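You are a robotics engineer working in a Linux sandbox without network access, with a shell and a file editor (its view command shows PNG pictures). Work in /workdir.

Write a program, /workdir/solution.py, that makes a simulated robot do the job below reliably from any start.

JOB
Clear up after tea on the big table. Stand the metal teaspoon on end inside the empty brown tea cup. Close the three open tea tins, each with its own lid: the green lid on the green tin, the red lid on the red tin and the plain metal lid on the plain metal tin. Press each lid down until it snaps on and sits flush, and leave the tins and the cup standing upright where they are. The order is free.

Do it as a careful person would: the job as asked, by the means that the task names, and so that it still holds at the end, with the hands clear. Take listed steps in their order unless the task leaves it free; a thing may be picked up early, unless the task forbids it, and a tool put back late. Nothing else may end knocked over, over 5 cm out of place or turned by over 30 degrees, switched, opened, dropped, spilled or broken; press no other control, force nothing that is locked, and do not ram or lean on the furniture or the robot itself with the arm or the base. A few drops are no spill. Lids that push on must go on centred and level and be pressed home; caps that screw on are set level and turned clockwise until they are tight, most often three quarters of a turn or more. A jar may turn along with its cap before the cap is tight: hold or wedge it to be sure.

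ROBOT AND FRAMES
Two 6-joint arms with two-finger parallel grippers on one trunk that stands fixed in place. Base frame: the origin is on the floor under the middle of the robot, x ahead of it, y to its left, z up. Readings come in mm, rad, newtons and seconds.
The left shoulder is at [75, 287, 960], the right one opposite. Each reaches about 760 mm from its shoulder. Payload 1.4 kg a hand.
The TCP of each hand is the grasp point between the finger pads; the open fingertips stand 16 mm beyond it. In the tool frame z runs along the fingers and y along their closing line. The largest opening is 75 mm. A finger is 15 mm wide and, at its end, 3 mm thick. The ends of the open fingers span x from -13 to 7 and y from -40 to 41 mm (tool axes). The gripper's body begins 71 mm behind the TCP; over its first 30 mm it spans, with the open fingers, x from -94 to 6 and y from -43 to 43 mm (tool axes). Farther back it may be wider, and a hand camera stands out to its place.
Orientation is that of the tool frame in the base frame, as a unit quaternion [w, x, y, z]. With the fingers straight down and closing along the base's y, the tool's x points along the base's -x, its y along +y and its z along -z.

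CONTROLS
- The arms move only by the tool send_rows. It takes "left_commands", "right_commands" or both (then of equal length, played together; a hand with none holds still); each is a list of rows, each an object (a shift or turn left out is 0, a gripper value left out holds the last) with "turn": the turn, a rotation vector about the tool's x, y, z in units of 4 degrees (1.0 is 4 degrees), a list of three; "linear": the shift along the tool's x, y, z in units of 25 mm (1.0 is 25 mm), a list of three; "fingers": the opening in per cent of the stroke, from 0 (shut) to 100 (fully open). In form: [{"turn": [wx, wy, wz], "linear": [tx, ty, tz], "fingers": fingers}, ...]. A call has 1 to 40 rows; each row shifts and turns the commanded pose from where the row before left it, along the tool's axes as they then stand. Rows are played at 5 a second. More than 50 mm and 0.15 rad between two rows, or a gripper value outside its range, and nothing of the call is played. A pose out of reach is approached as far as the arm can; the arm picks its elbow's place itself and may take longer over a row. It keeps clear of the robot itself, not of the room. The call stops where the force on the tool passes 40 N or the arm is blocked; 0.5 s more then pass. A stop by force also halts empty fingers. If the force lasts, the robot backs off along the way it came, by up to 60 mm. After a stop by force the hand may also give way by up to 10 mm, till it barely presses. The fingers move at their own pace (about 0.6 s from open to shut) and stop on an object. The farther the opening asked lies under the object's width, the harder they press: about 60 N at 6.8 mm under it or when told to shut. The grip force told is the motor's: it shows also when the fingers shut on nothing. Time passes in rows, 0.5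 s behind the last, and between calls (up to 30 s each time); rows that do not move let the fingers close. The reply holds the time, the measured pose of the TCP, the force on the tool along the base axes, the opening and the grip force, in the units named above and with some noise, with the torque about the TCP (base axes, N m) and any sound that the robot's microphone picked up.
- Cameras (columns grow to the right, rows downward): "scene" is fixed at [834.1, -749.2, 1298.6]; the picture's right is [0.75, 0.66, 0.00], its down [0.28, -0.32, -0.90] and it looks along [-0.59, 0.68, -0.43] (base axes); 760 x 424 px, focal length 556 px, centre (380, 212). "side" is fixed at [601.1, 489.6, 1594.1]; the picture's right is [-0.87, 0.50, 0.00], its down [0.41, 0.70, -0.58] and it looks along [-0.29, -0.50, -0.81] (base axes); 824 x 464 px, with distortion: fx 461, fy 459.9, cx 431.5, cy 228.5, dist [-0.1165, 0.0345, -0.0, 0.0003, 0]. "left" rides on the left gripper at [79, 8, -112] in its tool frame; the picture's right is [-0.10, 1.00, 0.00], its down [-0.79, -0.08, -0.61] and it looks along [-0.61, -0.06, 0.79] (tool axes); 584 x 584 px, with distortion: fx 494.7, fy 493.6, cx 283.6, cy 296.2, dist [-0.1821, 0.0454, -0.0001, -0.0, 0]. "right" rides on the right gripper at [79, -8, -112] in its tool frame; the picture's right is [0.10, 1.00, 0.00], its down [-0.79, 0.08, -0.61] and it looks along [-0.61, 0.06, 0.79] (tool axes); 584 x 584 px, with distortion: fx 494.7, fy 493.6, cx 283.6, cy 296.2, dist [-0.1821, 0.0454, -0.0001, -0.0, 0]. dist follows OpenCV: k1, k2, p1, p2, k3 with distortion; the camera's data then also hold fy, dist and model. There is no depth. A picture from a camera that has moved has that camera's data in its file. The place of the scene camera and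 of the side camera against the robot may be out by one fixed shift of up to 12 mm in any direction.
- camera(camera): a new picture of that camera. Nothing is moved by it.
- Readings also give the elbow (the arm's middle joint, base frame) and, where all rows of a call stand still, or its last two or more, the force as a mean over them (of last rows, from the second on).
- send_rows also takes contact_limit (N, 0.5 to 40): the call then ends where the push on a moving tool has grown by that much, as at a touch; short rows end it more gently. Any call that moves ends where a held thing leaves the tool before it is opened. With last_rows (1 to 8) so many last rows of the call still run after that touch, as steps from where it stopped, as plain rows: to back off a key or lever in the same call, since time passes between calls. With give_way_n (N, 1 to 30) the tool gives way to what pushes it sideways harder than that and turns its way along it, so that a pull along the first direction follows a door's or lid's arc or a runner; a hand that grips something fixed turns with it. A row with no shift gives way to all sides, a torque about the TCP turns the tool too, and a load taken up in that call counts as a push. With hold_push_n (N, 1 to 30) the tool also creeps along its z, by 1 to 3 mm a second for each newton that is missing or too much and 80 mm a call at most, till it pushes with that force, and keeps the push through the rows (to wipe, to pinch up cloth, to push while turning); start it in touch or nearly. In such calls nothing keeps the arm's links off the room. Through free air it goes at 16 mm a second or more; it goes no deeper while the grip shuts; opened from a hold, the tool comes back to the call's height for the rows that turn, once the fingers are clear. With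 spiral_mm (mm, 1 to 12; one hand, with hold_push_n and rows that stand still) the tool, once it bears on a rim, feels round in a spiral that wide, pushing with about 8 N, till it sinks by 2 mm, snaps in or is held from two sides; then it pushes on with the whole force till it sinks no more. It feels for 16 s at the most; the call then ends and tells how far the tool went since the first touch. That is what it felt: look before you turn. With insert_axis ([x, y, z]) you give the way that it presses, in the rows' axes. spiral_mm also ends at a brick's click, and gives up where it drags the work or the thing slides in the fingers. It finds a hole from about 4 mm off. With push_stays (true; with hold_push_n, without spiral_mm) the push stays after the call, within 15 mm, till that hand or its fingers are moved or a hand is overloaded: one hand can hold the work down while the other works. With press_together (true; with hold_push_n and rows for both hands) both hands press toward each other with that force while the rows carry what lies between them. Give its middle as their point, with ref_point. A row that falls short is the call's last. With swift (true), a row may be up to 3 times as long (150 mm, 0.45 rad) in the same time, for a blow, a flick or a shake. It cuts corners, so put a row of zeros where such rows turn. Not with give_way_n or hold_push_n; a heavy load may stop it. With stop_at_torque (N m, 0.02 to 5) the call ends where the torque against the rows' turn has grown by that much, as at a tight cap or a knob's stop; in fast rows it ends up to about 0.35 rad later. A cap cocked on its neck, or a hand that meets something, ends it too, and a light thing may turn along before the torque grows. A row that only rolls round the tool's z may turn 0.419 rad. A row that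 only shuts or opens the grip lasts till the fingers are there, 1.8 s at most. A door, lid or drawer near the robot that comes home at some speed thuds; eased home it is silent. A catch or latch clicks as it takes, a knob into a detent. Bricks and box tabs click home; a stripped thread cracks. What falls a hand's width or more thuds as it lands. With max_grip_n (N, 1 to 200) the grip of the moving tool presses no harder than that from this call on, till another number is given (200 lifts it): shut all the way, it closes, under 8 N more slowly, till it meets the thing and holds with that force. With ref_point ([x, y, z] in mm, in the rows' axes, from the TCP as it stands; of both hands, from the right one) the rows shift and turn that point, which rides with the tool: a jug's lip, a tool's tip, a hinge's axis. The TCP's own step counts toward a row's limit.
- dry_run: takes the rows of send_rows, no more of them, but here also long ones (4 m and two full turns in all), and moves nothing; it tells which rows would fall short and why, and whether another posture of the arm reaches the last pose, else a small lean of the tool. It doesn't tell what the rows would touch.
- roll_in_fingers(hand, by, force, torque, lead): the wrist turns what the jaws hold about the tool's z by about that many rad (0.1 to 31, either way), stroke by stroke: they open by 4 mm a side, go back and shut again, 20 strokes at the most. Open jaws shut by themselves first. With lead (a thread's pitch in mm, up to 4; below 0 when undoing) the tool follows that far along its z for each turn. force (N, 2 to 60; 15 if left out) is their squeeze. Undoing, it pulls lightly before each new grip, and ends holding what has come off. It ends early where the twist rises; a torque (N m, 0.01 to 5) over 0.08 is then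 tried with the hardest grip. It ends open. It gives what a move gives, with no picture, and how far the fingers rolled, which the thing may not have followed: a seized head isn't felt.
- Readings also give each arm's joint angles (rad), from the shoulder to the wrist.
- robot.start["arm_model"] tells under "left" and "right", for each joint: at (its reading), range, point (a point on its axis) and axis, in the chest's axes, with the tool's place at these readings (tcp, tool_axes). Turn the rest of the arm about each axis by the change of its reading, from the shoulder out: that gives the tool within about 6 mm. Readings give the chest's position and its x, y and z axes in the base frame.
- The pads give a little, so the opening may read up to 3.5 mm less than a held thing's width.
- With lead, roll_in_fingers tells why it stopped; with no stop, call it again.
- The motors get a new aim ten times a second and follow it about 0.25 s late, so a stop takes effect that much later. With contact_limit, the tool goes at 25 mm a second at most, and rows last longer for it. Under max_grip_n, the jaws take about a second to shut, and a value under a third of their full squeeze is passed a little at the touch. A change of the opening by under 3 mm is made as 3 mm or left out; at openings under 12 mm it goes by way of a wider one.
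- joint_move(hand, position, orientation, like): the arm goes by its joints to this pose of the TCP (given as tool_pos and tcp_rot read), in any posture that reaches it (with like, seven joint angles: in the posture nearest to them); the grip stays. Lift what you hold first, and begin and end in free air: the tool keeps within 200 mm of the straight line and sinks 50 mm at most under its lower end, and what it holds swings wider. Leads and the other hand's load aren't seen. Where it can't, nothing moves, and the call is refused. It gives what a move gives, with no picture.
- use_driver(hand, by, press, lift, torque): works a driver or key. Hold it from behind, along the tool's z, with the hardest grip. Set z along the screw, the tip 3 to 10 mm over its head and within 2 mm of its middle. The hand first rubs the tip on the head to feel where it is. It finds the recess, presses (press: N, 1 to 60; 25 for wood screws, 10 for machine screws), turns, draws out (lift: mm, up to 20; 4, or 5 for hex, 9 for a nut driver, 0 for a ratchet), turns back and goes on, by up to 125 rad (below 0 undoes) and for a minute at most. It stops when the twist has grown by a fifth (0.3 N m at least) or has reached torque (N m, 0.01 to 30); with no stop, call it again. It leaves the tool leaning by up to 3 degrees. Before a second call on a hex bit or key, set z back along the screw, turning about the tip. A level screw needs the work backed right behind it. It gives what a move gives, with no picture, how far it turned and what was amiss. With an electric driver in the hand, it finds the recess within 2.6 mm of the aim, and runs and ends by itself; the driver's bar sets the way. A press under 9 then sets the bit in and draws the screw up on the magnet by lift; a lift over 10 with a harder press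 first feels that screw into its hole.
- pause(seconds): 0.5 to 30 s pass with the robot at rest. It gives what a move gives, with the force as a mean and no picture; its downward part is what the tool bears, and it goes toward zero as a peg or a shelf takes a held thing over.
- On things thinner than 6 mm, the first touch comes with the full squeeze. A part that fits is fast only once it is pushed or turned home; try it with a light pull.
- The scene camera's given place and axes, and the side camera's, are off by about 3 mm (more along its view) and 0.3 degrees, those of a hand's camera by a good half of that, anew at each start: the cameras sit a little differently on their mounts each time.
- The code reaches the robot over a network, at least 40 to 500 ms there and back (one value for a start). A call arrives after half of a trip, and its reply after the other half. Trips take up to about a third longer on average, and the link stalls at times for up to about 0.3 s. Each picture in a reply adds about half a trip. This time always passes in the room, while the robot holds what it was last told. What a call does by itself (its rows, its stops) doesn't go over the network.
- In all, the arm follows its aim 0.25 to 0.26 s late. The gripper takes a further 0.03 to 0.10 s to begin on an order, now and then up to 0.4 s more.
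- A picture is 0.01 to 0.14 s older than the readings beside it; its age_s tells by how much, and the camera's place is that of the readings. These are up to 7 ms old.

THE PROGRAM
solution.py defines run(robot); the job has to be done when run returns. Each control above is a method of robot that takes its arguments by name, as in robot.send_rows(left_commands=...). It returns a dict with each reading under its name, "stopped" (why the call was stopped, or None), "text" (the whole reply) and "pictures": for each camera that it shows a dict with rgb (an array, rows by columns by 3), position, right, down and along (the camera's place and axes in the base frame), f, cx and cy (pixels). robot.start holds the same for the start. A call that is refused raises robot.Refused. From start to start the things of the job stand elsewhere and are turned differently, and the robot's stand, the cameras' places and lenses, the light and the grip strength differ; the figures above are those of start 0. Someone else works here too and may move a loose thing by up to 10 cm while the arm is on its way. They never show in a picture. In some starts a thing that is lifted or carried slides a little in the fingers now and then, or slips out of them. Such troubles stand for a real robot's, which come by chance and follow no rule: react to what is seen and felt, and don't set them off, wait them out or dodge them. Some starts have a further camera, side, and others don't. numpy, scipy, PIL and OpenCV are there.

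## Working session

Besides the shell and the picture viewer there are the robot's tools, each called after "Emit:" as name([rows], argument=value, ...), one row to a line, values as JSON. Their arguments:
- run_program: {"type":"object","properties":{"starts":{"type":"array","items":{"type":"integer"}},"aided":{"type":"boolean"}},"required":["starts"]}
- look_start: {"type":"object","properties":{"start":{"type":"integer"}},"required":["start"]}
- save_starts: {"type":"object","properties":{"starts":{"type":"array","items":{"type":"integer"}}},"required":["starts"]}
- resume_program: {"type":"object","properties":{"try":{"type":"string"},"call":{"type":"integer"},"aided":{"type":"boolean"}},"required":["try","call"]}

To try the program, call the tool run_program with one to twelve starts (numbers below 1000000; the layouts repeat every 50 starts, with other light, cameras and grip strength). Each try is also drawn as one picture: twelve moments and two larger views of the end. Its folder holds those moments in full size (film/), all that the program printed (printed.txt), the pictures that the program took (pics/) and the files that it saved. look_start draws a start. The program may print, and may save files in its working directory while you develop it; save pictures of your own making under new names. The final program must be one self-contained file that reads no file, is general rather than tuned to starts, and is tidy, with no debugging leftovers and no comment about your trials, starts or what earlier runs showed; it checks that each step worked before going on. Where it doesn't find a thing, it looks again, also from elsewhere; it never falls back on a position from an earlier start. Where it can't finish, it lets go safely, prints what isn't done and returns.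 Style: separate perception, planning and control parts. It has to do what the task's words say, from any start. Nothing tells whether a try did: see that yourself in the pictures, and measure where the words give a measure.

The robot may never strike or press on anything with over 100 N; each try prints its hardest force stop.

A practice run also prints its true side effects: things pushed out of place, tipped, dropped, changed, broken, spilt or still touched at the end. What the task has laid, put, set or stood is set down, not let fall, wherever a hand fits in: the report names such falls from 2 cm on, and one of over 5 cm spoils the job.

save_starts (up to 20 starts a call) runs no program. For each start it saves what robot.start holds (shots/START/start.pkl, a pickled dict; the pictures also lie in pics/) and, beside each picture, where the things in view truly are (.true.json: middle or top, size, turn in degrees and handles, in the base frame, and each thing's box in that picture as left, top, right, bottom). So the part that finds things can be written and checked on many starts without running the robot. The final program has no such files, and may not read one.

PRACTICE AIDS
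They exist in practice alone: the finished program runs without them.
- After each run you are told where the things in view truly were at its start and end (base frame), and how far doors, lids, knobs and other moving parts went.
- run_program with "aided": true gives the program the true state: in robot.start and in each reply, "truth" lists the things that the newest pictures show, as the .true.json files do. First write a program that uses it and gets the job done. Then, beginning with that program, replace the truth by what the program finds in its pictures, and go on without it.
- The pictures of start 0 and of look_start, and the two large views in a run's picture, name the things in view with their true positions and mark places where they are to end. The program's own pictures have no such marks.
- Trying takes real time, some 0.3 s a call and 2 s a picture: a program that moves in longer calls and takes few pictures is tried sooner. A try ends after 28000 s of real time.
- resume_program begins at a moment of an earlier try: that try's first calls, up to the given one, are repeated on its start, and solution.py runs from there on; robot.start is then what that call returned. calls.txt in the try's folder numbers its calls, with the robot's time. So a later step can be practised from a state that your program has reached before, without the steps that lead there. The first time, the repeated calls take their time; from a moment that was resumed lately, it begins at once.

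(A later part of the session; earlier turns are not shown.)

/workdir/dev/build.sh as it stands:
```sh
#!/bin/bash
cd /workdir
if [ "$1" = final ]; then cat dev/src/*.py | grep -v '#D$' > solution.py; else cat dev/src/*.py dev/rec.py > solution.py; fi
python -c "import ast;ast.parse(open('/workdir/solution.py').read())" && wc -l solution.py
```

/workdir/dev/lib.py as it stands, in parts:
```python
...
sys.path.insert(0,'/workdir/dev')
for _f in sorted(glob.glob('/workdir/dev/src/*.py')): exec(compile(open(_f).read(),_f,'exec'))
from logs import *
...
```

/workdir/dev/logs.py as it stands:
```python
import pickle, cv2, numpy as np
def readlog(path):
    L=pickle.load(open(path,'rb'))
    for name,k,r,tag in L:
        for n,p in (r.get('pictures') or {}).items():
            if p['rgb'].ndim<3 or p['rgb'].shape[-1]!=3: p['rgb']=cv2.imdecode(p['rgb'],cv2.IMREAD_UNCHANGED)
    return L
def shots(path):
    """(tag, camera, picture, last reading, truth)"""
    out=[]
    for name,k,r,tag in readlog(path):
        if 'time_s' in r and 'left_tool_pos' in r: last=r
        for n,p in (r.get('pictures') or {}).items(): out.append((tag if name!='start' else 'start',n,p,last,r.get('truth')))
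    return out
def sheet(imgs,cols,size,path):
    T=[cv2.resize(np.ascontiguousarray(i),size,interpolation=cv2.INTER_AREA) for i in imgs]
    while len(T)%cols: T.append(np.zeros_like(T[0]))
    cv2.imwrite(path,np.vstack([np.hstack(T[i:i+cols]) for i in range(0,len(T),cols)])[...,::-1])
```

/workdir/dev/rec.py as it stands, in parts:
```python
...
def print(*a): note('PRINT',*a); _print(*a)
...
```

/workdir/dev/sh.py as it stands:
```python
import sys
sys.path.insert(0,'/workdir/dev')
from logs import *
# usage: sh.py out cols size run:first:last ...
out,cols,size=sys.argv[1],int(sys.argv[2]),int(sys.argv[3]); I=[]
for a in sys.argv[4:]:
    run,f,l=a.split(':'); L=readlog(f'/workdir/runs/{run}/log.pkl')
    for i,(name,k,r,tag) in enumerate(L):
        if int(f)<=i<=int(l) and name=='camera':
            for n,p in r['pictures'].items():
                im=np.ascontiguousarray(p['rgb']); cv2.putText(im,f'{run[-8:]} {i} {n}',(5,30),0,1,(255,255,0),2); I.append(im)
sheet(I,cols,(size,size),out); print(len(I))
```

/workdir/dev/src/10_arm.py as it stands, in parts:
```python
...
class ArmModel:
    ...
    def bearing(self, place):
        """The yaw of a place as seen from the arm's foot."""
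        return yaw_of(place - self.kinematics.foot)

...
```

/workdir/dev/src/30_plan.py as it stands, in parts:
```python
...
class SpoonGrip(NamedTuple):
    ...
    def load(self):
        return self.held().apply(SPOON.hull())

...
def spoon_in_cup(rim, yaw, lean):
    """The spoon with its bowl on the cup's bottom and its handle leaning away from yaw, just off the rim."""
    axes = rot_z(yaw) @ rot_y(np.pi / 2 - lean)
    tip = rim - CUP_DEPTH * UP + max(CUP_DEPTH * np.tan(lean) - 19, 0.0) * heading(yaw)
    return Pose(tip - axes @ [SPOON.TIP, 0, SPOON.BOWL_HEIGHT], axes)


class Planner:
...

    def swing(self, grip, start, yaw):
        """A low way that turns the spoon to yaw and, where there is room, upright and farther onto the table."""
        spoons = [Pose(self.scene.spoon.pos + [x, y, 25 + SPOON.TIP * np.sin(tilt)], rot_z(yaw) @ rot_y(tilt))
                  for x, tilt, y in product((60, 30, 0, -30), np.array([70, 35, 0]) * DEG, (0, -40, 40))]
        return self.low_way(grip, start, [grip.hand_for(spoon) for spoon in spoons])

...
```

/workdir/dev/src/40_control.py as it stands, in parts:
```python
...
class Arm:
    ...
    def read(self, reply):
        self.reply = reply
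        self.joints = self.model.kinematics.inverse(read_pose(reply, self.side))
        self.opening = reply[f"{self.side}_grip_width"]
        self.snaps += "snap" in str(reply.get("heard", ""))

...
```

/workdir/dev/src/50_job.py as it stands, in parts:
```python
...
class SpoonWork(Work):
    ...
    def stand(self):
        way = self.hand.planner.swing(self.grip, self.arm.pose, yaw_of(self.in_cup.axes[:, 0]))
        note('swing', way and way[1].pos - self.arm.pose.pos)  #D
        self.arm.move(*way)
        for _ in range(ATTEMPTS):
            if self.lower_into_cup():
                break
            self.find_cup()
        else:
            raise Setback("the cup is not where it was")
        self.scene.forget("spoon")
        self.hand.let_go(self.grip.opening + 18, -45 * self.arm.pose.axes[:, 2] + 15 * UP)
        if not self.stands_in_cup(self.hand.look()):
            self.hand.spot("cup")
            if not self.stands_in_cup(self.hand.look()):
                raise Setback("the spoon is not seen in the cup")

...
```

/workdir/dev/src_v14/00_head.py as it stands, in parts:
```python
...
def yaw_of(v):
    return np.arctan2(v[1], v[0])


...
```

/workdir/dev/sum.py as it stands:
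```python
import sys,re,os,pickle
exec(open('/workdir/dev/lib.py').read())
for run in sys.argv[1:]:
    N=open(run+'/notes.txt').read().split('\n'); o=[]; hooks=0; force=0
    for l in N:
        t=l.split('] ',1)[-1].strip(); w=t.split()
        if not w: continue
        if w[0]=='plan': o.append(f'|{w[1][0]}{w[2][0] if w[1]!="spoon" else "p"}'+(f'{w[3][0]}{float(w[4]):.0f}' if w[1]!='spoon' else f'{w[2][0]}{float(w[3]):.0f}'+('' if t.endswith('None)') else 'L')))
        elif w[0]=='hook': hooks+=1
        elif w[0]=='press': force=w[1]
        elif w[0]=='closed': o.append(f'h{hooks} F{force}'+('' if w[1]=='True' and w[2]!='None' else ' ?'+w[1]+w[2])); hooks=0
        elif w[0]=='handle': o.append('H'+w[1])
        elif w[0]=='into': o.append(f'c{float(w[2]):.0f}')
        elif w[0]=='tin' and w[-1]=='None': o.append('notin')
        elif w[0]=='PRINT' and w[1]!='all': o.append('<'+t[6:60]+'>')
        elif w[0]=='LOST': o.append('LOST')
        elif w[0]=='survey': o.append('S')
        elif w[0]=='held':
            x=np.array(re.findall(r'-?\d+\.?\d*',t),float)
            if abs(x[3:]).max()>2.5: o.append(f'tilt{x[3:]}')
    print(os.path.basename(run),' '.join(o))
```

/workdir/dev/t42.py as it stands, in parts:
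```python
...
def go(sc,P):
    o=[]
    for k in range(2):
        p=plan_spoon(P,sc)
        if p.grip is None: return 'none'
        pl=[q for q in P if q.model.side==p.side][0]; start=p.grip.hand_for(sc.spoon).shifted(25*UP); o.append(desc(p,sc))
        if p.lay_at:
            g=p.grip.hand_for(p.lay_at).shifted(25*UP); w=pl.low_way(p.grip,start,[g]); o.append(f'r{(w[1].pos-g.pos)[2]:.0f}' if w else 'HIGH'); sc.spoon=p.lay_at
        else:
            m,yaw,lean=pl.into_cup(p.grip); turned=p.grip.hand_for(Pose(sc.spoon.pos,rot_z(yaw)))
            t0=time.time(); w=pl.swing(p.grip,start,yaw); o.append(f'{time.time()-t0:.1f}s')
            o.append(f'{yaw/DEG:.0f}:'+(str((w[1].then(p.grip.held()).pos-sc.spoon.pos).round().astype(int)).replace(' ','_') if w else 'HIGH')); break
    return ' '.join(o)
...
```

```bash
cd /workdir && python - <<'E'
def sub(f,a,b):
    p='/workdir/dev/src/'+f; s=open(p).read(); assert s.count(a)==1,(f,a,s.count(a)); open(p,'w').write(s.replace(a,b))
sub('30_plan.py','''    def swing(self, grip, start, yaw):
        """A low way that turns the spoon to yaw and, where there is room, upright and farther onto the table."""
''','''    def swing(self, grip, start, in_cup):
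        """A low way that turns the wrist as the cup needs it and, given room, brings the spoon farther onto the table."""
        yaw = yaw_of(in_cup.axes[:, 0]) + self.model.bearing(start.pos) - self.model.bearing(in_cup.pos)
''')
sub('50_job.py','self.arm.pose, yaw_of(self.in_cup.axes[:, 0]))','self.arm.pose, self.in_cup)')
s=open('/workdir/dev/t42.py').read()
s=s.replace("pl.swing(p.grip,start,yaw)","pl.swing(p.grip,start,spoon_in_cup(sc.places['cup'],yaw,lean))")
open('/workdir/dev/t42.py','w').write(s)
E
(python dev/t42.py 0 > /tmp/o0 & python dev/t42.py 1 > /tmp/o1; wait); sort -n /tmp/o0 /tmp/o1 | sed 's/__*/ /g; s/[-0-9]*[lr]([^)]*)//g; s/ 0\.[0-9]s//g' | paste - -
```

```text
0 L r0  105:[ 0 0 65] | L r0  105:[30 0 65]	1 L r0  255:[60 0 91] | L HIGH  255:[30 0 91]
2  75:[ 0 0 65] |  75:[-30 40 65]	3 L r0  255:[60 40 91] | L r0  90:[ 60 -40 25]
4  105:HIGH |  105:[60 40 25]	5  90:[ 0 0 126] | L r70 L r0
6  90:[60 0 65] |  90:[60 0 91]	7 L r0  105:[30 0 65] | L r0  105:[60 0 25]
8 L r0  105:[30 0 65] |  105:[60 0 25]	9  270:[60 0 91] |  270:[60 0 91]
10 L r0  90:HIGH |  90:[-30 0 91]	11 L r0  90:[-30 40 126] | L r0  90:[-30 -40 161]
12 L HIGH  255:[60 0 91] | L r0  270:[60 40 91]	13  90:[60 0 65] |  90:[ 0 -40 65]
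14  120:[60 0 65] |  120:[60 0 91]	15  105:[60 0 65] |  105:[60 0 25]
16 L r0  105:[30 40 65] | L r0  105:HIGH	17 L r35  90:[ 30 40 100] | L r35  270:[60 0 91]
18  90:[60 0 65] |  90:[ 0 40 65]	19 L HIGH  255:[30 40 91] | L HIGH  255:[30 40 91]
20  270:[30 0 91] |  270:[60 0 91]	21 L r0  90:[ 0 -40 65] |  90:[-30 40 25]
22 L r0  90:[ 0 0 25] | L HIGH  90:[-30 0 126]	23 L r0  90:[30 0 91] | L r0  90:[30 40 91]
24  105:[60 0 65] |  105:[ 0 -40 65]	25 L r0  105:[30 40 65] | L HIGH  105:[-30 -40 161]
26  255:[60 0 91] |  255:[30 0 91]	27  255:[60 40 91] |  255:[60 0 91]
28 L r0  255:[60 0 91] | L HIGH  75:HIGH	29 L r0  255:[60 0 91] |  90:[60 40 25]
```

```bash
cd /workdir && bash dev/build.sh
```

```text
1655 solution.py
```

Emit:
run_program(starts=[20,21,22,23,24,25,26,27,28,29,13,12], aided=true)

```text
start 20: the program ran to its end; ended at 290 s after 145 calls; force stops 0; side effects: none; picture: runs/019_start20/film.png
truly, at the start (base frame, mm): tea caddy middle [526.0, -254.0, 794.0], turned 69.0 degrees; tea caddy middle [538.0, 73.0, 794.0], turned 138.0 degrees; tea tin middle [530.0, -62.0, 805.0], turned -6.0 degrees; teaspoon middle [430.0, 19.0, 747.0], turned -97.0 degrees; brown tea cup middle [513.0, 359.0, 779.0], turned 55.0 degrees; tea caddy lid middle [400.0, 140.0, 754.0], turned 90.0 degrees; tea tin lid middle [390.0, -120.0, 754.0], turned 90.0 degrees; tea caddy lid middle [400.0, -240.0, 754.0], turned 90.0 degrees; coffee mill crank middle [690.0, 253.0, 907.0], turned to -0.0 degrees (shut 0.0, open 360.0); sesame mortar middle [680.0, 90.0, 772.0], turned 90.0 degrees; pestle middle [680.0, 196.0, 753.0], turned 91.0 degrees; takoyaki griddle switch middle [611.0, -340.0, 770.0], turned to -0.0 degrees (shut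 0.0, open 20.0)
truly, at the end (base frame, mm): tea caddy middle [524.0, -256.0, 794.0], turned 70.0 degrees; tea caddy middle [534.0, 78.0, 794.0], turned 122.0 degrees; tea tin middle [530.0, -61.0, 805.0], turned -8.0 degrees; teaspoon middle [514.0, 335.0, 809.0], turned 106.0 degrees; brown tea cup middle [513.0, 359.0, 779.0], turned 55.0 degrees; tea caddy lid middle [524.0, -256.0, 839.0], turned 89.0 degrees; takoyaki griddle switch middle [611.0, -340.0, 770.0], turned to -0.0 degrees (shut 0.0, open 20.0); kitchen timer middle [450.0, 835.0, 915.0], turned -180.0 degrees; pickle press screw middle [680.0, 571.0, 980.0], turned to 0.0 degrees (shut 0.0, open 2160.0); pickle press spindle middle [680.0, 580.0, 947.0], slid to 0.0 (shut 0.0, open 121.0); kitchen timer start key middle [416.0, 859.0, 930.0], slid to -0.0 (shut 0.0, open 3.0)
truly, parts that move: coffee mill crank turns from 0 (shut) to 360 (open) degrees: -0 at the start, -0 to -0 on the way, -0 at the end; takoyaki griddle switch turns from 0 (shut) to 20 (open) degrees: -0 at the start, -0 to -0 on the way, -0 at the end; coffee mill drawer slides from 0 (shut) to 70 (open) mm: -0 at the start, -0 to -0 on the way, -0 at the end; pickle press screw turns from 0 (shut) to 2160 (open) degrees: 0 at the start, 0 to 0 on the way, 0 at the end; pickle press spindle slides from 0 (shut) to 121 (open) mm: 0 at the start, 0 to 0 on the way, 0 at the end; pickle press plate slides from 0 (shut) to 25 (open) mm: -0 at the start, -0 to -0 on the way, -0 at the end; portable gas stove cartridge lever slides from 0 (shut) to 30 (open) mm: 0 at the start, 0 to 0 on the way, 0 at the end; kitchen timer start key slides from 0 (shut) to 3 (open) mm: -0 at the start, -0 to -0 on the way, -0 at the end
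all done

start 21: the program ran to its end; ended at 444 s after 217 calls; force stops 0; side effects: none; picture: runs/019_start21/film.png
truly, at the start (base frame, mm): tea caddy middle [518.0, -296.0, 794.0], turned -28.0 degrees; tea caddy middle [498.0, 92.0, 794.0], turned -108.0 degrees; tea tin middle [535.0, -48.0, 805.0], turned 35.0 degrees; teaspoon middle [374.0, -2.0, 747.0], turned -126.0 degrees; brown tea cup middle [471.0, 264.0, 779.0], turned 68.0 degrees; tea caddy lid middle [400.0, 140.0, 754.0], turned 90.0 degrees; tea tin lid middle [390.0, -120.0, 754.0], turned 90.0 degrees; tea caddy lid middle [400.0, -240.0, 754.0], turned 90.0 degrees
truly, at the end (base frame, mm): tea caddy middle [523.0, -290.0, 794.0], turned -48.0 degrees; tea caddy middle [496.0, 94.0, 794.0], turned -111.0 degrees; tea tin middle [534.0, -49.0, 805.0], turned 36.0 degrees; teaspoon middle [473.0, 245.0, 805.0], turned 89.0 degrees; brown tea cup middle [471.0, 264.0, 779.0], turned 68.0 degrees; tea caddy lid middle [523.0, -290.0, 839.0], turned 91.0 degrees; takoyaki griddle switch middle [611.0, -340.0, 770.0], turned to -0.0 degrees (shut 0.0, open 20.0); pickle press screw middle [680.0, 571.0, 980.0], turned to 0.0 degrees (shut 0.0, open 2160.0); kitchen timer middle [450.0, 835.0, 915.0], turned -180.0 degrees; pickle press spindle middle [680.0, 580.0, 947.0], slid to 0.0 (shut 0.0, open 121.0); tea caddy lid middle [496.0, 94.0, 839.0], turned 107.0 degrees
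truly, parts that move: coffee mill crank turns from 0 (shut) to 360 (open) degrees: -0 at the start, -0 to -0 on the way, -0 at the end; coffee mill drawer slides from 0 (shut) to 70 (open) mm: -0 at the start, -0 to -0 on the way, -0 at the end; pickle press screw turns from 0 (shut) to 2160 (open) degrees: 0 at the start, 0 to 0 on the way, 0 at the end; pickle press spindle slides from 0 (shut) to 121 (open) mm: 0 at the start, 0 to 0 on the way, 0 at the end; pickle press plate slides from 0 (shut) to 25 (open) mm: -0 at the start, -0 to -0 on the way, -0 at the end; kitchen timer start key slides from 0 (shut) to 3 (open) mm: -0 at the start, -0 to -0 on the way, -0 at the end; takoyaki griddle switch turns from 0 (shut) to 20 (open) degrees: -0 at the start, -0 to -0 on the way, -0 at the end
spoon: the spoon is not where it was
all done

start 22: the program ran to its end; ended at 350 s after 188 calls; force stops 0; side effects: none; picture: runs/019_start22/film.png
truly, at the start (base frame, mm): tea caddy middle [497.0, -267.0, 794.0], turned -65.0 degrees; tea caddy middle [443.0, 114.0, 794.0], turned 172.0 degrees; tea tin middle [456.0, -33.0, 805.0], turned 123.0 degrees; teaspoon middle [333.0, 18.0, 747.0], turned 119.0 degrees; brown tea cup middle [477.0, 270.0, 779.0], turned 45.0 degrees; tea caddy lid middle [350.0, 140.0, 754.0], turned 90.0 degrees; tea caddy lid middle [350.0, -240.0, 754.0], turned 90.0 degrees; tea tin lid middle [340.0, -120.0, 754.0], turned 90.0 degrees; coffee mill crank middle [640.0, 253.0, 907.0], turned to -0.0 degrees (shut 0.0, open 360.0); sesame mortar middle [630.0, 90.0, 772.0], turned 90.0 degrees; pestle middle [630.0, 196.0, 753.0], turned 91.0 degrees; takoyaki griddle switch middle [561.0, -340.0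, 770.0], turned to -0.0 degrees (shut 0.0, open 20.0); green tea cup middle [600.0, -60.0, 779.0], turned 90.0 degrees; portable gas stove cartridge lever middle [556.0, -683.0, 785.0], slid to 0.0 (shut 0.0, open 30.0); coffee mill middle [640.0, 310.0, 808.0], turned -90.0 degrees; coffee mill drawer middle [630.0, 310.0, 765.0], slid to -0.0 (shut 0.0, open 70.0)
truly, at the end (base frame, mm): tea caddy middle [493.0, -266.0, 794.0], turned -74.0 degrees; tea caddy middle [446.0, 119.0, 794.0], turned 148.0 degrees; tea tin middle [455.0, -35.0, 805.0], turned 123.0 degrees; teaspoon middle [482.0, 250.0, 806.0], turned 103.0 degrees; brown tea cup middle [477.0, 270.0, 779.0], turned 45.0 degrees; tea caddy lid middle [493.0, -266.0, 839.0], turned 62.0 degrees; pickle press screw middle [630.0, 571.0, 980.0], turned to 0.0 degrees (shut 0.0, open 2160.0); takoyaki griddle switch middle [561.0, -340.0, 770.0], turned to -0.0 degrees (shut 0.0, open 20.0); pickle press spindle middle [630.0, 580.0, 947.0], slid to 0.0 (shut 0.0, open 121.0); tea caddy lid middle [446.0, 119.0, 839.0], turned 104.0 degrees; pickle press plate middle [630.0, 580.0, 875.0], slid to -0.0 (shut 0.0, open 25.0); kitchen timer middle [400.0, 835.0, 915.0], turned -180.0 degrees; portable gas stove gas pointer middle [568.0, -636.0, 765.0], turned to -0.0 degrees (shut 0.0, open 60.0); kitchen timer start key middle [366.0, 859.0, 930.0], slid to -0.0 (shut 0.0, open 3.0); portable gas stove cartridge lever middle [556.0, -683.0, 785.0], slid to 0.0 (shut 0.0, open 30.0); coffee mill crank middle [640.0, 253.0, 907.0], turned to -0.0 degrees (shut 0.0, open 360.0)
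truly, parts that move: coffee mill crank turns from 0 (shut) to 360 (open) degrees: -0 at the start, -0 to -0 on the way, -0 at the end; takoyaki griddle switch turns from 0 (shut) to 20 (open) degrees: -0 at the start, -0 to -0 on the way, -0 at the end; portable gas stove cartridge lever slides from 0 (shut) to 30 (open) mm: 0 at the start, 0 to 0 on the way, 0 at the end; coffee mill drawer slides from 0 (shut) to 70 (open) mm: -0 at the start, -0 to -0 on the way, -0 at the end; pickle press screw turns from 0 (shut) to 2160 (open) degrees: 0 at the start, 0 to 0 on the way, 0 at the end; pickle press spindle slides from 0 (shut) to 121 (open) mm: 0 at the start, 0 to 0 on the way, 0 at the end; pickle press plate slides from 0 (shut) to 25 (open) mm: -0 at the start, -0 to -0 on the way, -0 at the end; kitchen timer start key slides from 0 (shut) to 3 (open) mm: -0 at the start, -0 to -0 on the way, -0 at the end
all done

start 23: the program ran to its end; ended at 313 s after 184 calls; force stops 0; side effects: none; picture: runs/019_start23/film.png
truly, at the start (base frame, mm): tea caddy middle [526.0, -220.0, 794.0], turned 25.0 degrees; tea caddy middle [530.0, -13.0, 794.0], turned 88.0 degrees; tea tin middle [526.0, -104.0, 805.0], turned -88.0 degrees; teaspoon middle [398.0, -44.0, 747.0], turned 113.0 degrees; brown tea cup middle [501.0, 86.0, 779.0], turned -138.0 degrees; tea tin lid middle [390.0, -170.0, 754.0], turned 90.0 degrees; tea caddy lid middle [400.0, -290.0, 754.0], turned 90.0 degrees; tea caddy lid middle [400.0, 90.0, 754.0], turned 90.0 degrees; takoyaki griddle switch middle [611.0, -390.0, 770.0], turned to -0.0 degrees (shut 0.0, open 20.0); green tea cup middle [650.0, -110.0, 779.0], turned 90.0 degrees
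truly, at the end (base frame, mm): tea caddy middle [525.0, -220.0, 794.0], turned 18.0 degrees; tea caddy middle [533.0, -14.0, 794.0], turned 77.0 degrees; tea tin middle [526.0, -104.0, 805.0], turned -88.0 degrees; teaspoon middle [501.0, 60.0, 811.0], turned 88.0 degrees; brown tea cup middle [501.0, 86.0, 779.0], turned -138.0 degrees; tea caddy lid middle [525.0, -220.0, 839.0], turned 96.0 degrees; takoyaki griddle switch middle [611.0, -390.0, 770.0], turned to -0.0 degrees (shut 0.0, open 20.0)
truly, parts that move: takoyaki griddle switch turns from 0 (shut) to 20 (open) degrees: -0 at the start, -0 to -0 on the way, -0 at the end; coffee mill crank turns from 0 (shut) to 360 (open) degrees: -0 at the start, -0 to -0 on the way, -0 at the end; coffee mill drawer slides from 0 (shut) to 70 (open) mm: -0 at the start, -0 to -0 on the way, -0 at the end; pickle press screw turns from 0 (shut) to 2160 (open) degrees: 0 at the start, 0 to 0 on the way, 0 at the end; pickle press spindle slides from 0 (shut) to 121 (open) mm: 0 at the start, 0 to 0 on the way, 0 at the end; pickle press plate slides from 0 (shut) to 25 (open) mm: -0 at the start, -0 to -0 on the way, -0 at the end
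all done

start 24: the program ran to its end; ended at 272 s after 167 calls; force stops 0; side effects: none; picture: runs/019_start24/film.png
truly, at the start (base frame, mm): tea caddy middle [526.0, -185.0, 794.0], turned 125.0 degrees; tea caddy middle [499.0, 168.0, 794.0], turned 160.0 degrees; tea tin middle [523.0, -23.0, 805.0], turned 80.0 degrees; teaspoon middle [392.0, 37.0, 747.0], turned 21.0 degrees; brown tea cup middle [505.0, 307.0, 779.0], turned -117.0 degrees; tea caddy lid middle [400.0, 190.0, 754.0], turned 90.0 degrees; tea tin lid middle [390.0, -70.0, 754.0], turned 90.0 degrees; tea caddy lid middle [400.0, -190.0, 754.0], turned 90.0 degrees; coffee mill crank middle [690.0, 302.0, 907.0], turned to -0.0 degrees (shut 0.0, open 360.0); takoyaki griddle switch middle [611.0, -290.0, 770.0], turned to -0.0 degrees (shut 0.0, open 20.0)
truly, at the end (base frame, mm): tea caddy middle [515.0, -187.0, 794.0], turned 123.0 degrees; tea caddy middle [494.0, 167.0, 794.0], turned 162.0 degrees; tea tin middle [523.0, -23.0, 805.0], turned 79.0 degrees; teaspoon middle [510.0, 282.0, 809.0], turned 102.0 degrees; brown tea cup middle [505.0, 307.0, 779.0], turned -117.0 degrees; tea caddy lid middle [494.0, 167.0, 839.0], turned 96.0 degrees; tea caddy lid middle [515.0, -187.0, 839.0], turned 85.0 degrees; takoyaki griddle switch middle [611.0, -290.0, 770.0], turned to -0.0 degrees (shut 0.0, open 20.0)
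truly, parts that move: coffee mill crank turns from 0 (shut) to 360 (open) degrees: -0 at the start, -0 to -0 on the way, -0 at the end; takoyaki griddle switch turns from 0 (shut) to 20 (open) degrees: -0 at the start, -0 to -0 on the way, -0 at the end; coffee mill drawer slides from 0 (shut) to 70 (open) mm: -0 at the start, -0 to -0 on the way, -0 at the end; pickle press screw turns from 0 (shut) to 2160 (open) degrees: 0 at the start, 0 to 0 on the way, 0 at the end; pickle press spindle slides from 0 (shut) to 121 (open) mm: 0 at the start, 0 to 0 on the way, 0 at the end; portable gas stove gas pointer turns from 0 (shut) to 60 (open) degrees: -0 at the start, -0 to -0 on the way, -0 at the end; toaster browning dial turns from 0 (shut) to 250 (open) degrees: 100 at the start, 100 to 100 on the way, 100 at the end; pickle press plate slides from 0 (shut) to 25 (open) mm: -0 at the start, -0 to -0 on the way, -0 at the end
all done

start 25: the program ran to its end; ended at 327 s after 174 calls; force stops 0; side effects: none; picture: runs/019_start25/film.png
truly, at the start (base frame, mm): tea caddy middle [542.0, -245.0, 794.0], turned 144.0 degrees; tea caddy middle [520.0, 47.0, 794.0], turned 90.0 degrees; tea tin middle [485.0, -50.0, 805.0], turned -170.0 degrees; teaspoon middle [371.0, 19.0, 747.0], turned 115.0 degrees; brown tea cup middle [527.0, 357.0, 779.0], turned 103.0 degrees; tea caddy lid middle [400.0, 140.0, 754.0], turned 90.0 degrees; tea tin lid middle [390.0, -120.0, 754.0], turned 90.0 degrees; tea caddy lid middle [400.0, -240.0, 754.0], turned 90.0 degrees; coffee mill crank middle [690.0, 253.0, 907.0], turned to -0.0 degrees (shut 0.0, open 360.0); sesame mortar middle [680.0, 90.0, 772.0], turned 90.0 degrees
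truly, at the end (base frame, mm): tea caddy middle [540.0, -244.0, 794.0], turned 133.0 degrees; tea caddy middle [524.0, 44.0, 794.0], turned 76.0 degrees; tea tin middle [483.0, -51.0, 805.0], turned -169.0 degrees; teaspoon middle [528.0, 383.0, 811.0], turned -89.0 degrees; brown tea cup middle [527.0, 357.0, 779.0], turned 103.0 degrees; tea caddy lid middle [540.0, -244.0, 839.0], turned 87.0 degrees; takoyaki griddle switch middle [611.0, -340.0, 770.0], turned to -0.0 degrees (shut 0.0, open 20.0); pickle press screw middle [680.0, 571.0, 980.0], turned to 0.0 degrees (shut 0.0, open 2160.0); pickle press spindle middle [680.0, 580.0, 947.0], slid to 0.0 (shut 0.0, open 121.0)
truly, parts that move: coffee mill crank turns from 0 (shut) to 360 (open) degrees: -0 at the start, -0 to -0 on the way, -0 at the end; coffee mill drawer slides from 0 (shut) to 70 (open) mm: -0 at the start, -0 to -0 on the way, -0 at the end; pickle press screw turns from 0 (shut) to 2160 (open) degrees: 0 at the start, 0 to 0 on the way, 0 at the end; pickle press spindle slides from 0 (shut) to 121 (open) mm: 0 at the start, 0 to 0 on the way, 0 at the end; pickle press plate slides from 0 (shut) to 25 (open) mm: -0 at the start, -0 to -0 on the way, -0 at the end; takoyaki griddle switch turns from 0 (shut) to 20 (open) degrees: -0 at the start, -0 to -0 on the way, -0 at the end; toaster browning dial turns from 0 (shut) to 250 (open) degrees: 100 at the start, 100 to 100 on the way, 100 at the end
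all done

start 26: the program ran to its end; ended at 293 s after 155 calls; force stops 0; side effects: none; picture: runs/019_start26/film.png
truly, at the start (base frame, mm): tea caddy middle [533.0, -329.0, 794.0], turned -150.0 degrees; tea caddy middle [529.0, 30.0, 794.0], turned 15.0 degrees; tea tin middle [531.0, -122.0, 805.0], turned 100.0 degrees; teaspoon middle [395.0, 2.0, 747.0], turned 21.0 degrees; brown tea cup middle [570.0, 282.0, 779.0], turned -156.0 degrees; tea caddy lid middle [400.0, 90.0, 754.0], turned 90.0 degrees; tea caddy lid middle [400.0, -290.0, 754.0], turned 90.0 degrees; tea tin lid middle [390.0, -170.0, 754.0], turned 90.0 degrees
truly, at the end (base frame, mm): tea caddy middle [531.0, -330.0, 794.0], turned -142.0 degrees; tea caddy middle [525.0, 32.0, 794.0], turned 12.0 degrees; tea tin middle [529.0, -123.0, 805.0], turned 100.0 degrees; teaspoon middle [575.0, 307.0, 810.0], turned -105.0 degrees; brown tea cup middle [570.0, 282.0, 779.0], turned -156.0 degrees; tea caddy lid middle [531.0, -330.0, 839.0], turned 84.0 degrees; takoyaki griddle switch middle [611.0, -390.0, 770.0], turned to -0.0 degrees (shut 0.0, open 20.0); pickle press screw middle [680.0, 521.0, 980.0], turned to 0.0 degrees (shut 0.0, open 2160.0); pickle press spindle middle [680.0, 530.0, 947.0], slid to 0.0 (shut 0.0, open 121.0); tea tin lid middle [529.0, -123.0, 861.0], turned 89.0 degrees
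truly, parts that move: takoyaki griddle switch turns from 0 (shut) to 20 (open) degrees: -0 at the start, -0 to -0 on the way, -0 at the end; coffee mill crank turns from 0 (shut) to 360 (open) degrees: -0 at the start, -0 to -0 on the way, -0 at the end; coffee mill drawer slides from 0 (shut) to 70 (open) mm: -0 at the start, -0 to -0 on the way, -0 at the end; pickle press screw turns from 0 (shut) to 2160 (open) degrees: 0 at the start, 0 to 0 on the way, 0 at the end; pickle press spindle slides from 0 (shut) to 121 (open) mm: 0 at the start, 0 to 0 on the way, 0 at the end; pickle press plate slides from 0 (shut) to 25 (open) mm: -0 at the start, -0 to -0 on the way, -0 at the end; portable gas stove cartridge lever slides from 0 (shut) to 30 (open) mm: 0 at the start, 0 to 0 on the way, 0 at the end
all done

start 27: the program ran to its end; ended at 257 s after 155 calls; force stops 0; side effects: none; picture: runs/019_start27/film.png
truly, at the start (base frame, mm): tea caddy middle [559.0, -251.0, 794.0], turned 86.0 degrees; tea caddy middle [519.0, 69.0, 794.0], turned 10.0 degrees; tea tin middle [520.0, -85.0, 805.0], turned -53.0 degrees; teaspoon middle [406.0, -47.0, 747.0], turned -58.0 degrees; brown tea cup middle [509.0, 299.0, 779.0], turned -159.0 degrees; tea caddy lid middle [400.0, 90.0, 754.0], turned 90.0 degrees; tea caddy lid middle [400.0, -290.0, 754.0], turned 90.0 degrees; tea tin lid middle [390.0, -170.0, 754.0], turned 90.0 degrees
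truly, at the end (base frame, mm): tea caddy middle [556.0, -248.0, 794.0], turned 75.0 degrees; tea caddy middle [515.0, 69.0, 794.0], turned 7.0 degrees; tea tin middle [519.0, -86.0, 805.0], turned -53.0 degrees; teaspoon middle [514.0, 275.0, 809.0], turned 101.0 degrees; brown tea cup middle [509.0, 299.0, 779.0], turned -159.0 degrees; tea caddy lid middle [556.0, -248.0, 839.0], turned 94.0 degrees; takoyaki griddle switch middle [611.0, -390.0, 770.0], turned to -0.0 degrees (shut 0.0, open 20.0)
truly, parts that move: takoyaki griddle switch turns from 0 (shut) to 20 (open) degrees: -0 at the start, -0 to -0 on the way, -0 at the end; coffee mill crank turns from 0 (shut) to 360 (open) degrees: -0 at the start, -0 to -0 on the way, -0 at the end; coffee mill drawer slides from 0 (shut) to 70 (open) mm: -0 at the start, -0 to -0 on the way, -0 at the end; pickle press spindle slides from 0 (shut) to 121 (open) mm: 0 at the start, 0 to 0 on the way, 0 at the end; pickle press plate slides from 0 (shut) to 25 (open) mm: -0 at the start, -0 to -0 on the way, -0 at the end; pickle press screw turns from 0 (shut) to 2160 (open) degrees: 0 at the start, 0 to 0 on the way, 0 at the end; toaster browning dial turns from 0 (shut) to 250 (open) degrees: 100 at the start, 100 to 100 on the way, 100 at the end
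all done

start 28: the program ran to its end; ended at 414 s after 213 calls; force stops 0; side effects: none; picture: runs/019_start28/film.png
truly, at the start (base frame, mm): tea caddy middle [499.0, -245.0, 794.0], turned -71.0 degrees; tea caddy middle [537.0, 50.0, 794.0], turned 57.0 degrees; tea tin middle [504.0, -121.0, 805.0], turned -115.0 degrees; teaspoon middle [379.0, -33.0, 747.0], turned -176.0 degrees; brown tea cup middle [418.0, 215.0, 779.0], turned -29.0 degrees; tea caddy lid middle [400.0, 90.0, 754.0], turned 90.0 degrees; tea caddy lid middle [400.0, -290.0, 754.0], turned 90.0 degrees; tea tin lid middle [390.0, -170.0, 754.0], turned 90.0 degrees; takoyaki griddle switch middle [611.0, -390.0, 770.0], turned to -0.0 degrees (shut 0.0, open 20.0)
truly, at the end (base frame, mm): tea caddy middle [500.0, -244.0, 794.0], turned -70.0 degrees; tea caddy middle [532.0, 51.0, 794.0], turned 60.0 degrees; tea tin middle [503.0, -121.0, 805.0], turned -115.0 degrees; teaspoon middle [423.0, 240.0, 810.0], turned -104.0 degrees; brown tea cup middle [418.0, 215.0, 779.0], turned -29.0 degrees; tea caddy lid middle [500.0, -244.0, 839.0], turned 77.0 degrees; tea tin lid middle [503.0, -121.0, 861.0], turned 71.0 degrees; takoyaki griddle switch middle [611.0, -390.0, 770.0], turned to -0.0 degrees (shut 0.0, open 20.0); pickle press plate middle [680.0, 530.0, 875.0], slid to -0.0 (shut 0.0, open 25.0)
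truly, parts that move: takoyaki griddle switch turns from 0 (shut) to 20 (open) degrees: -0 at the start, -0 to -0 on the way, -0 at the end; coffee mill crank turns from 0 (shut) to 360 (open) degrees: -0 at the start, -0 to -0 on the way, -0 at the end; coffee mill drawer slides from 0 (shut) to 70 (open) mm: -0 at the start, -0 to -0 on the way, -0 at the end; pickle press screw turns from 0 (shut) to 2160 (open) degrees: 0 at the start, 0 to 0 on the way, 0 at the end; pickle press plate slides from 0 (shut) to 25 (open) mm: -0 at the start, -0 to -0 on the way, -0 at the end; kitchen timer minute key slides from 0 (shut) to 3 (open) mm: -0 at the start, -0 to -0 on the way, -0 at the end
all done

start 29: the program ran to its end; ended at 331 s after 159 calls; force stops 0; side effects: none; picture: runs/019_start29/film.png
truly, at the start (base frame, mm): tea caddy middle [536.0, -314.0, 794.0], turned -9.0 degrees; tea caddy middle [531.0, 75.0, 794.0], turned -64.0 degrees; tea tin middle [503.0, -128.0, 805.0], turned -52.0 degrees; teaspoon middle [439.0, -18.0, 747.0], turned -164.0 degrees; brown tea cup middle [457.0, 223.0, 779.0], turned -138.0 degrees; tea caddy lid middle [400.0, 90.0, 754.0], turned 90.0 degrees; tea tin lid middle [390.0, -170.0, 754.0], turned 90.0 degrees; tea caddy lid middle [400.0, -290.0, 754.0], turned 90.0 degrees
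truly, at the end (base frame, mm): tea caddy middle [535.0, -316.0, 794.0], turned 2.0 degrees; tea caddy middle [533.0, 77.0, 794.0], turned -45.0 degrees; tea tin middle [499.0, -130.0, 805.0], turned -52.0 degrees; teaspoon middle [464.0, -85.0, 747.0], turned -169.0 degrees; brown tea cup middle [457.0, 223.0, 779.0], turned -138.0 degrees; tea caddy lid middle [535.0, -316.0, 839.0], turned 89.0 degrees; kitchen timer middle [450.0, 785.0, 915.0], turned -180.0 degrees; kitchen timer start key middle [416.0, 809.0, 930.0], slid to -0.0 (shut 0.0, open 3.0); tea tin lid middle [499.0, -130.0, 861.0], turned 92.0 degrees; takoyaki griddle switch middle [611.0, -390.0, 770.0], turned to -0.0 degrees (shut 0.0, open 20.0); kitchen timer seconds key middle [450.0, 809.0, 930.0], slid to -0.0 (shut 0.0, open 3.0); kitchen timer minute key middle [484.0, 809.0, 930.0], slid to -0.0 (shut 0.0, open 3.0); pickle press screw middle [680.0, 521.0, 980.0], turned to 0.0 degrees (shut 0.0, open 2160.0); pickle press spindle middle [680.0, 530.0, 947.0], slid to 0.0 (shut 0.0, open 121.0)
truly, parts that move: takoyaki griddle switch turns from 0 (shut) to 20 (open) degrees: -0 at the start, -0 to -0 on the way, -0 at the end; coffee mill crank turns from 0 (shut) to 360 (open) degrees: -0 at the start, -0 to -0 on the way, -0 at the end; coffee mill drawer slides from 0 (shut) to 70 (open) mm: -0 at the start, -0 to -0 on the way, -0 at the end; pickle press screw turns from 0 (shut) to 2160 (open) degrees: 0 at the start, 0 to 0 on the way, 0 at the end; pickle press spindle slides from 0 (shut) to 121 (open) mm: 0 at the start, 0 to 0 on the way, 0 at the end; pickle press plate slides from 0 (shut) to 25 (open) mm: -0 at the start, -0 to -0 on the way, -0 at the end; kitchen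 timer start key slides from 0 (shut) to 3 (open) mm: -0 at the start, -0 to -0 on the way, -0 at the end; kitchen timer seconds key slides from 0 (shut) to 3 (open) mm: -0 at the start, -0 to -0 on the way, -0 at the end
spoon: the spoon is not where it was
spoon: no way to get at the spoon
spoon: no way to get at the spoon
spoon: no way to get at the spoon
spoon: no way to get at the spoon
spoon: no way to get at the spoon
spoon: no way to get at the spoon
spoon: no way to get at the spoon
spoon: no way to get at the spoon
not done: spoon

start 13: the program ran to its end; ended at 311 s after 195 calls; force stops 0; side effects: none; picture: runs/019_start13/film.png
truly, at the start (base frame, mm): tea caddy middle [558.0, -209.0, 794.0], turned -165.0 degrees; tea caddy middle [533.0, 86.0, 794.0], turned 125.0 degrees; tea tin middle [539.0, -72.0, 805.0], turned 98.0 degrees; teaspoon middle [377.0, 14.0, 747.0], turned -5.0 degrees; brown tea cup middle [487.0, 245.0, 779.0], turned -20.0 degrees; tea caddy lid middle [400.0, 140.0, 754.0], turned 90.0 degrees; tea tin lid middle [390.0, -120.0, 754.0], turned 90.0 degrees; tea caddy lid middle [400.0, -240.0, 754.0], turned 90.0 degrees
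truly, at the end (base frame, mm): tea caddy middle [561.0, -212.0, 794.0], turned -161.0 degrees; tea caddy middle [530.0, 89.0, 794.0], turned 120.0 degrees; tea tin middle [537.0, -72.0, 805.0], turned 97.0 degrees; teaspoon middle [485.0, 226.0, 804.0], turned 103.0 degrees; brown tea cup middle [487.0, 245.0, 779.0], turned -20.0 degrees; tea caddy lid middle [561.0, -212.0, 839.0], turned 90.0 degrees; pickle press screw middle [680.0, 571.0, 980.0], turned to 0.0 degrees (shut 0.0, open 2160.0); takoyaki griddle switch middle [611.0, -340.0, 770.0], turned to -0.0 degrees (shut 0.0, open 20.0); kitchen timer middle [450.0, 835.0, 915.0], turned -180.0 degrees; pickle press spindle middle [680.0, 580.0, 947.0], slid to 0.0 (shut 0.0, open 121.0); kitchen timer start key middle [416.0, 859.0, 930.0], slid to -0.0 (shut 0.0, open 3.0)
truly, parts that move: coffee mill crank turns from 0 (shut) to 360 (open) degrees: -0 at the start, -0 to -0 on the way, -0 at the end; coffee mill drawer slides from 0 (shut) to 70 (open) mm: -0 at the start, -0 to -0 on the way, -0 at the end; pickle press screw turns from 0 (shut) to 2160 (open) degrees: 0 at the start, 0 to 0 on the way, 0 at the end; pickle press spindle slides from 0 (shut) to 121 (open) mm: 0 at the start, 0 to 0 on the way, 0 at the end; pickle press plate slides from 0 (shut) to 25 (open) mm: -0 at the start, -0 to -0 on the way, -0 at the end; kitchen timer start key slides from 0 (shut) to 3 (open) mm: -0 at the start, -0 to -0 on the way, -0 at the end; takoyaki griddle switch turns from 0 (shut) to 20 (open) degrees: -0 at the start, -0 to -0 on the way, -0 at the end; toaster browning dial turns from 0 (shut) to 250 (open) degrees: 100 at the start, 100 to 100 on the way, 100 at the end
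spoon: the spoon is not where it was
all done

start 12: the program ran to its end; ended at 361 s after 189 calls; force stops 0; side effects: none; picture: runs/019_start12/film.png
truly, at the start (base frame, mm): tea caddy middle [579.0, -144.0, 794.0], turned -143.0 degrees; tea caddy middle [571.0, 159.0, 794.0], turned -34.0 degrees; tea tin middle [535.0, -22.0, 805.0], turned 165.0 degrees; teaspoon middle [430.0, 108.0, 747.0], turned -166.0 degrees; brown tea cup middle [447.0, 285.0, 779.0], turned -96.0 degrees; tea caddy lid middle [450.0, 190.0, 754.0], turned 90.0 degrees; tea tin lid middle [440.0, -70.0, 754.0], turned 90.0 degrees; tea caddy lid middle [450.0, -190.0, 754.0], turned 90.0 degrees
truly, at the end (base frame, mm): tea caddy middle [576.0, -145.0, 794.0], turned -125.0 degrees; tea caddy middle [568.0, 161.0, 794.0], turned -36.0 degrees; tea tin middle [533.0, -23.0, 805.0], turned 167.0 degrees; teaspoon middle [449.0, 264.0, 806.0], turned 102.0 degrees; brown tea cup middle [447.0, 285.0, 779.0], turned -96.0 degrees; tea caddy lid middle [568.0, 161.0, 839.0], turned 44.0 degrees
truly, parts that move: coffee mill crank turns from 0 (shut) to 360 (open) degrees: -0 at the start, -0 to -0 on the way, -0 at the end; coffee mill drawer slides from 0 (shut) to 70 (open) mm: -0 at the start, -0 to -0 on the way, -0 at the end; pickle press screw turns from 0 (shut) to 2160 (open) degrees: 0 at the start, 0 to 0 on the way, 0 at the end; pickle press spindle slides from 0 (shut) to 121 (open) mm: 0 at the start, 0 to 0 on the way, 0 at the end; takoyaki griddle switch turns from 0 (shut) to 20 (open) degrees: -0 at the start, -0 to -0 on the way, -0 at the end; portable gas stove cartridge lever slides from 0 (shut) to 30 (open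) mm: 0 at the start, 0 to 0 on the way, 0 at the end; toaster browning dial turns from 0 (shut) to 250 (open) degrees: 100 at the start, 100 to 100 on the way, 100 at the end; pickle press plate slides from 0 (shut) to 25 (open) mm: -0 at the start, -0 to -0 on the way, -0 at the end
all done
```

```bash
cd /workdir && python dev/sum.py runs/019* | cut -c1-230; grep -n "spoon\|closed" runs/019_start29/notes.txt | cut -c1-200 | head -20; python - <<'E'
exec(open('/workdir/dev/lib.py').read())
L=pickle.load(open('/workdir/runs/019_start29/log.pkl','rb'))
print([(i,list(r['pictures'])) for i,(n,k,r,_) in enumerate(L) if n=='camera'][-12:])
E
```

```text
019_start12 S |mlr16 h8 F22 |glr15 h11 F13 |rll7 h8 F19 |spl10L |spl13 c14 H0.81
019_start13 S |glr17 h17 F13 |mlr17 h7 F22 |rll15 h10 F22 |spl16 c16 <spoon: the spoon is not where it was> |spl13 c15 H0.45 H0.75
019_start20 S |glr18 h7 F13 |mlr17 tilt[ 0.4 -3.7 -0.2] h7 F16 |rll15 h9 F7 |spl13 c15 H0.68
019_start21 S |glr18 h17 F13 |mlr17 h10 F16 |rll16 h8 F10 |spl12L |spl15 c16 <spoon: the spoon is not where it was> |spl-2L |spl9 c9 H0.55
019_start22 S |glr18 h7 F19 |mlr18 h7 F19 |rll15 h15 F13 |spr11L |spl14 c14 H0.80
019_start23 S |glr18 h8 F22 |mlr14 h7 F22 |rll7 h8 F16 |spr11L |spl14 c14 H0.68
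019_start24 S |rll17 h8 F22 |glr17 h8 F16 |mlr16 h9 F16 |spl15 c15 H0.49 H0.77
019_start25 S |glr18 h8 F19 |mlr17 h7 F13 |rll12 h9 F19 |spl12L |spl14 c15 H0.85
019_start26 S |glr18 h7 F19 |mlr17 h7 F19 |rll14 h9 F13 |spl15 c15 H0.84
019_start27 S |glr17 h7 F16 |mlr17 h6 F10 |rll15 h7 F22 |spl15 c15 H0.84
019_start28 S |glr17 h27 F22 |mlr17 h7 F19 |rll14 h8 F13 |spr13L |spl16 c16 H0.79
019_start29 S |glr18 h9 F19 |mlr18 h7 F19 |rll15 h19 F19 |spr12L <spoon: the spoon is not where it was> <spoon: no way to get at the spoon> <spoon: no way to get at the spoon> <spoon: no way to get at the spoon> <spoon: no way to 
29:[57] closed True (array([ 537.1, -322.3,  856. ]), 0.8092310085050579)
55:[92] closed True (array([ 504.6, -136.1,  877.2]), 0.806216429701065)
98:[146] closed True (array([540.6,  71.2, 853.8]), 0.7717720708523652)
99:[149] spot spoon [442.9 -19.7 740. ] 0 0
100:[149] plan spoon right 12.22 (SpoonGrip(facing=-1, pitch=0.5585053606381855, along=-10.0), (array([412.9, -19.7, 740. ]), -90.00000000000001))
101:[152]   spoon close [ 8.3 -6.2 -0. ] 0.10 0.89
102:[156] PRINT spoon: the spoon is not where it was
103:[158] spot spoon [467.8 -88.2 740. ] 0 0
104:[158] PRINT spoon: no way to get at the spoon
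105:[158] PRINT spoon: no way to get at the spoon
106:[158] PRINT spoon: no way to get at the spoon
107:[158] PRINT spoon: no way to get at the spoon
108:[158] PRINT spoon: no way to get at the spoon
109:[158] PRINT spoon: no way to get at the spoon
110:[158] PRINT spoon: no way to get at the spoon
111:[158] PRINT spoon: no way to get at the spoon
112:[159] PRINT not done: spoon
[(92, ['right']), (95, ['left']), (98, ['left']), (105, ['left']), (109, ['left']), (111, ['left']), (124, ['left']), (126, ['left']), (146, ['left']), (149, ['right']), (152, ['right']), (158, ['right'])]
```

```bash
cd /workdir && python dev/sh.py /tmp/a.png 3 480 019_start29:149:158
```

```text
3
```

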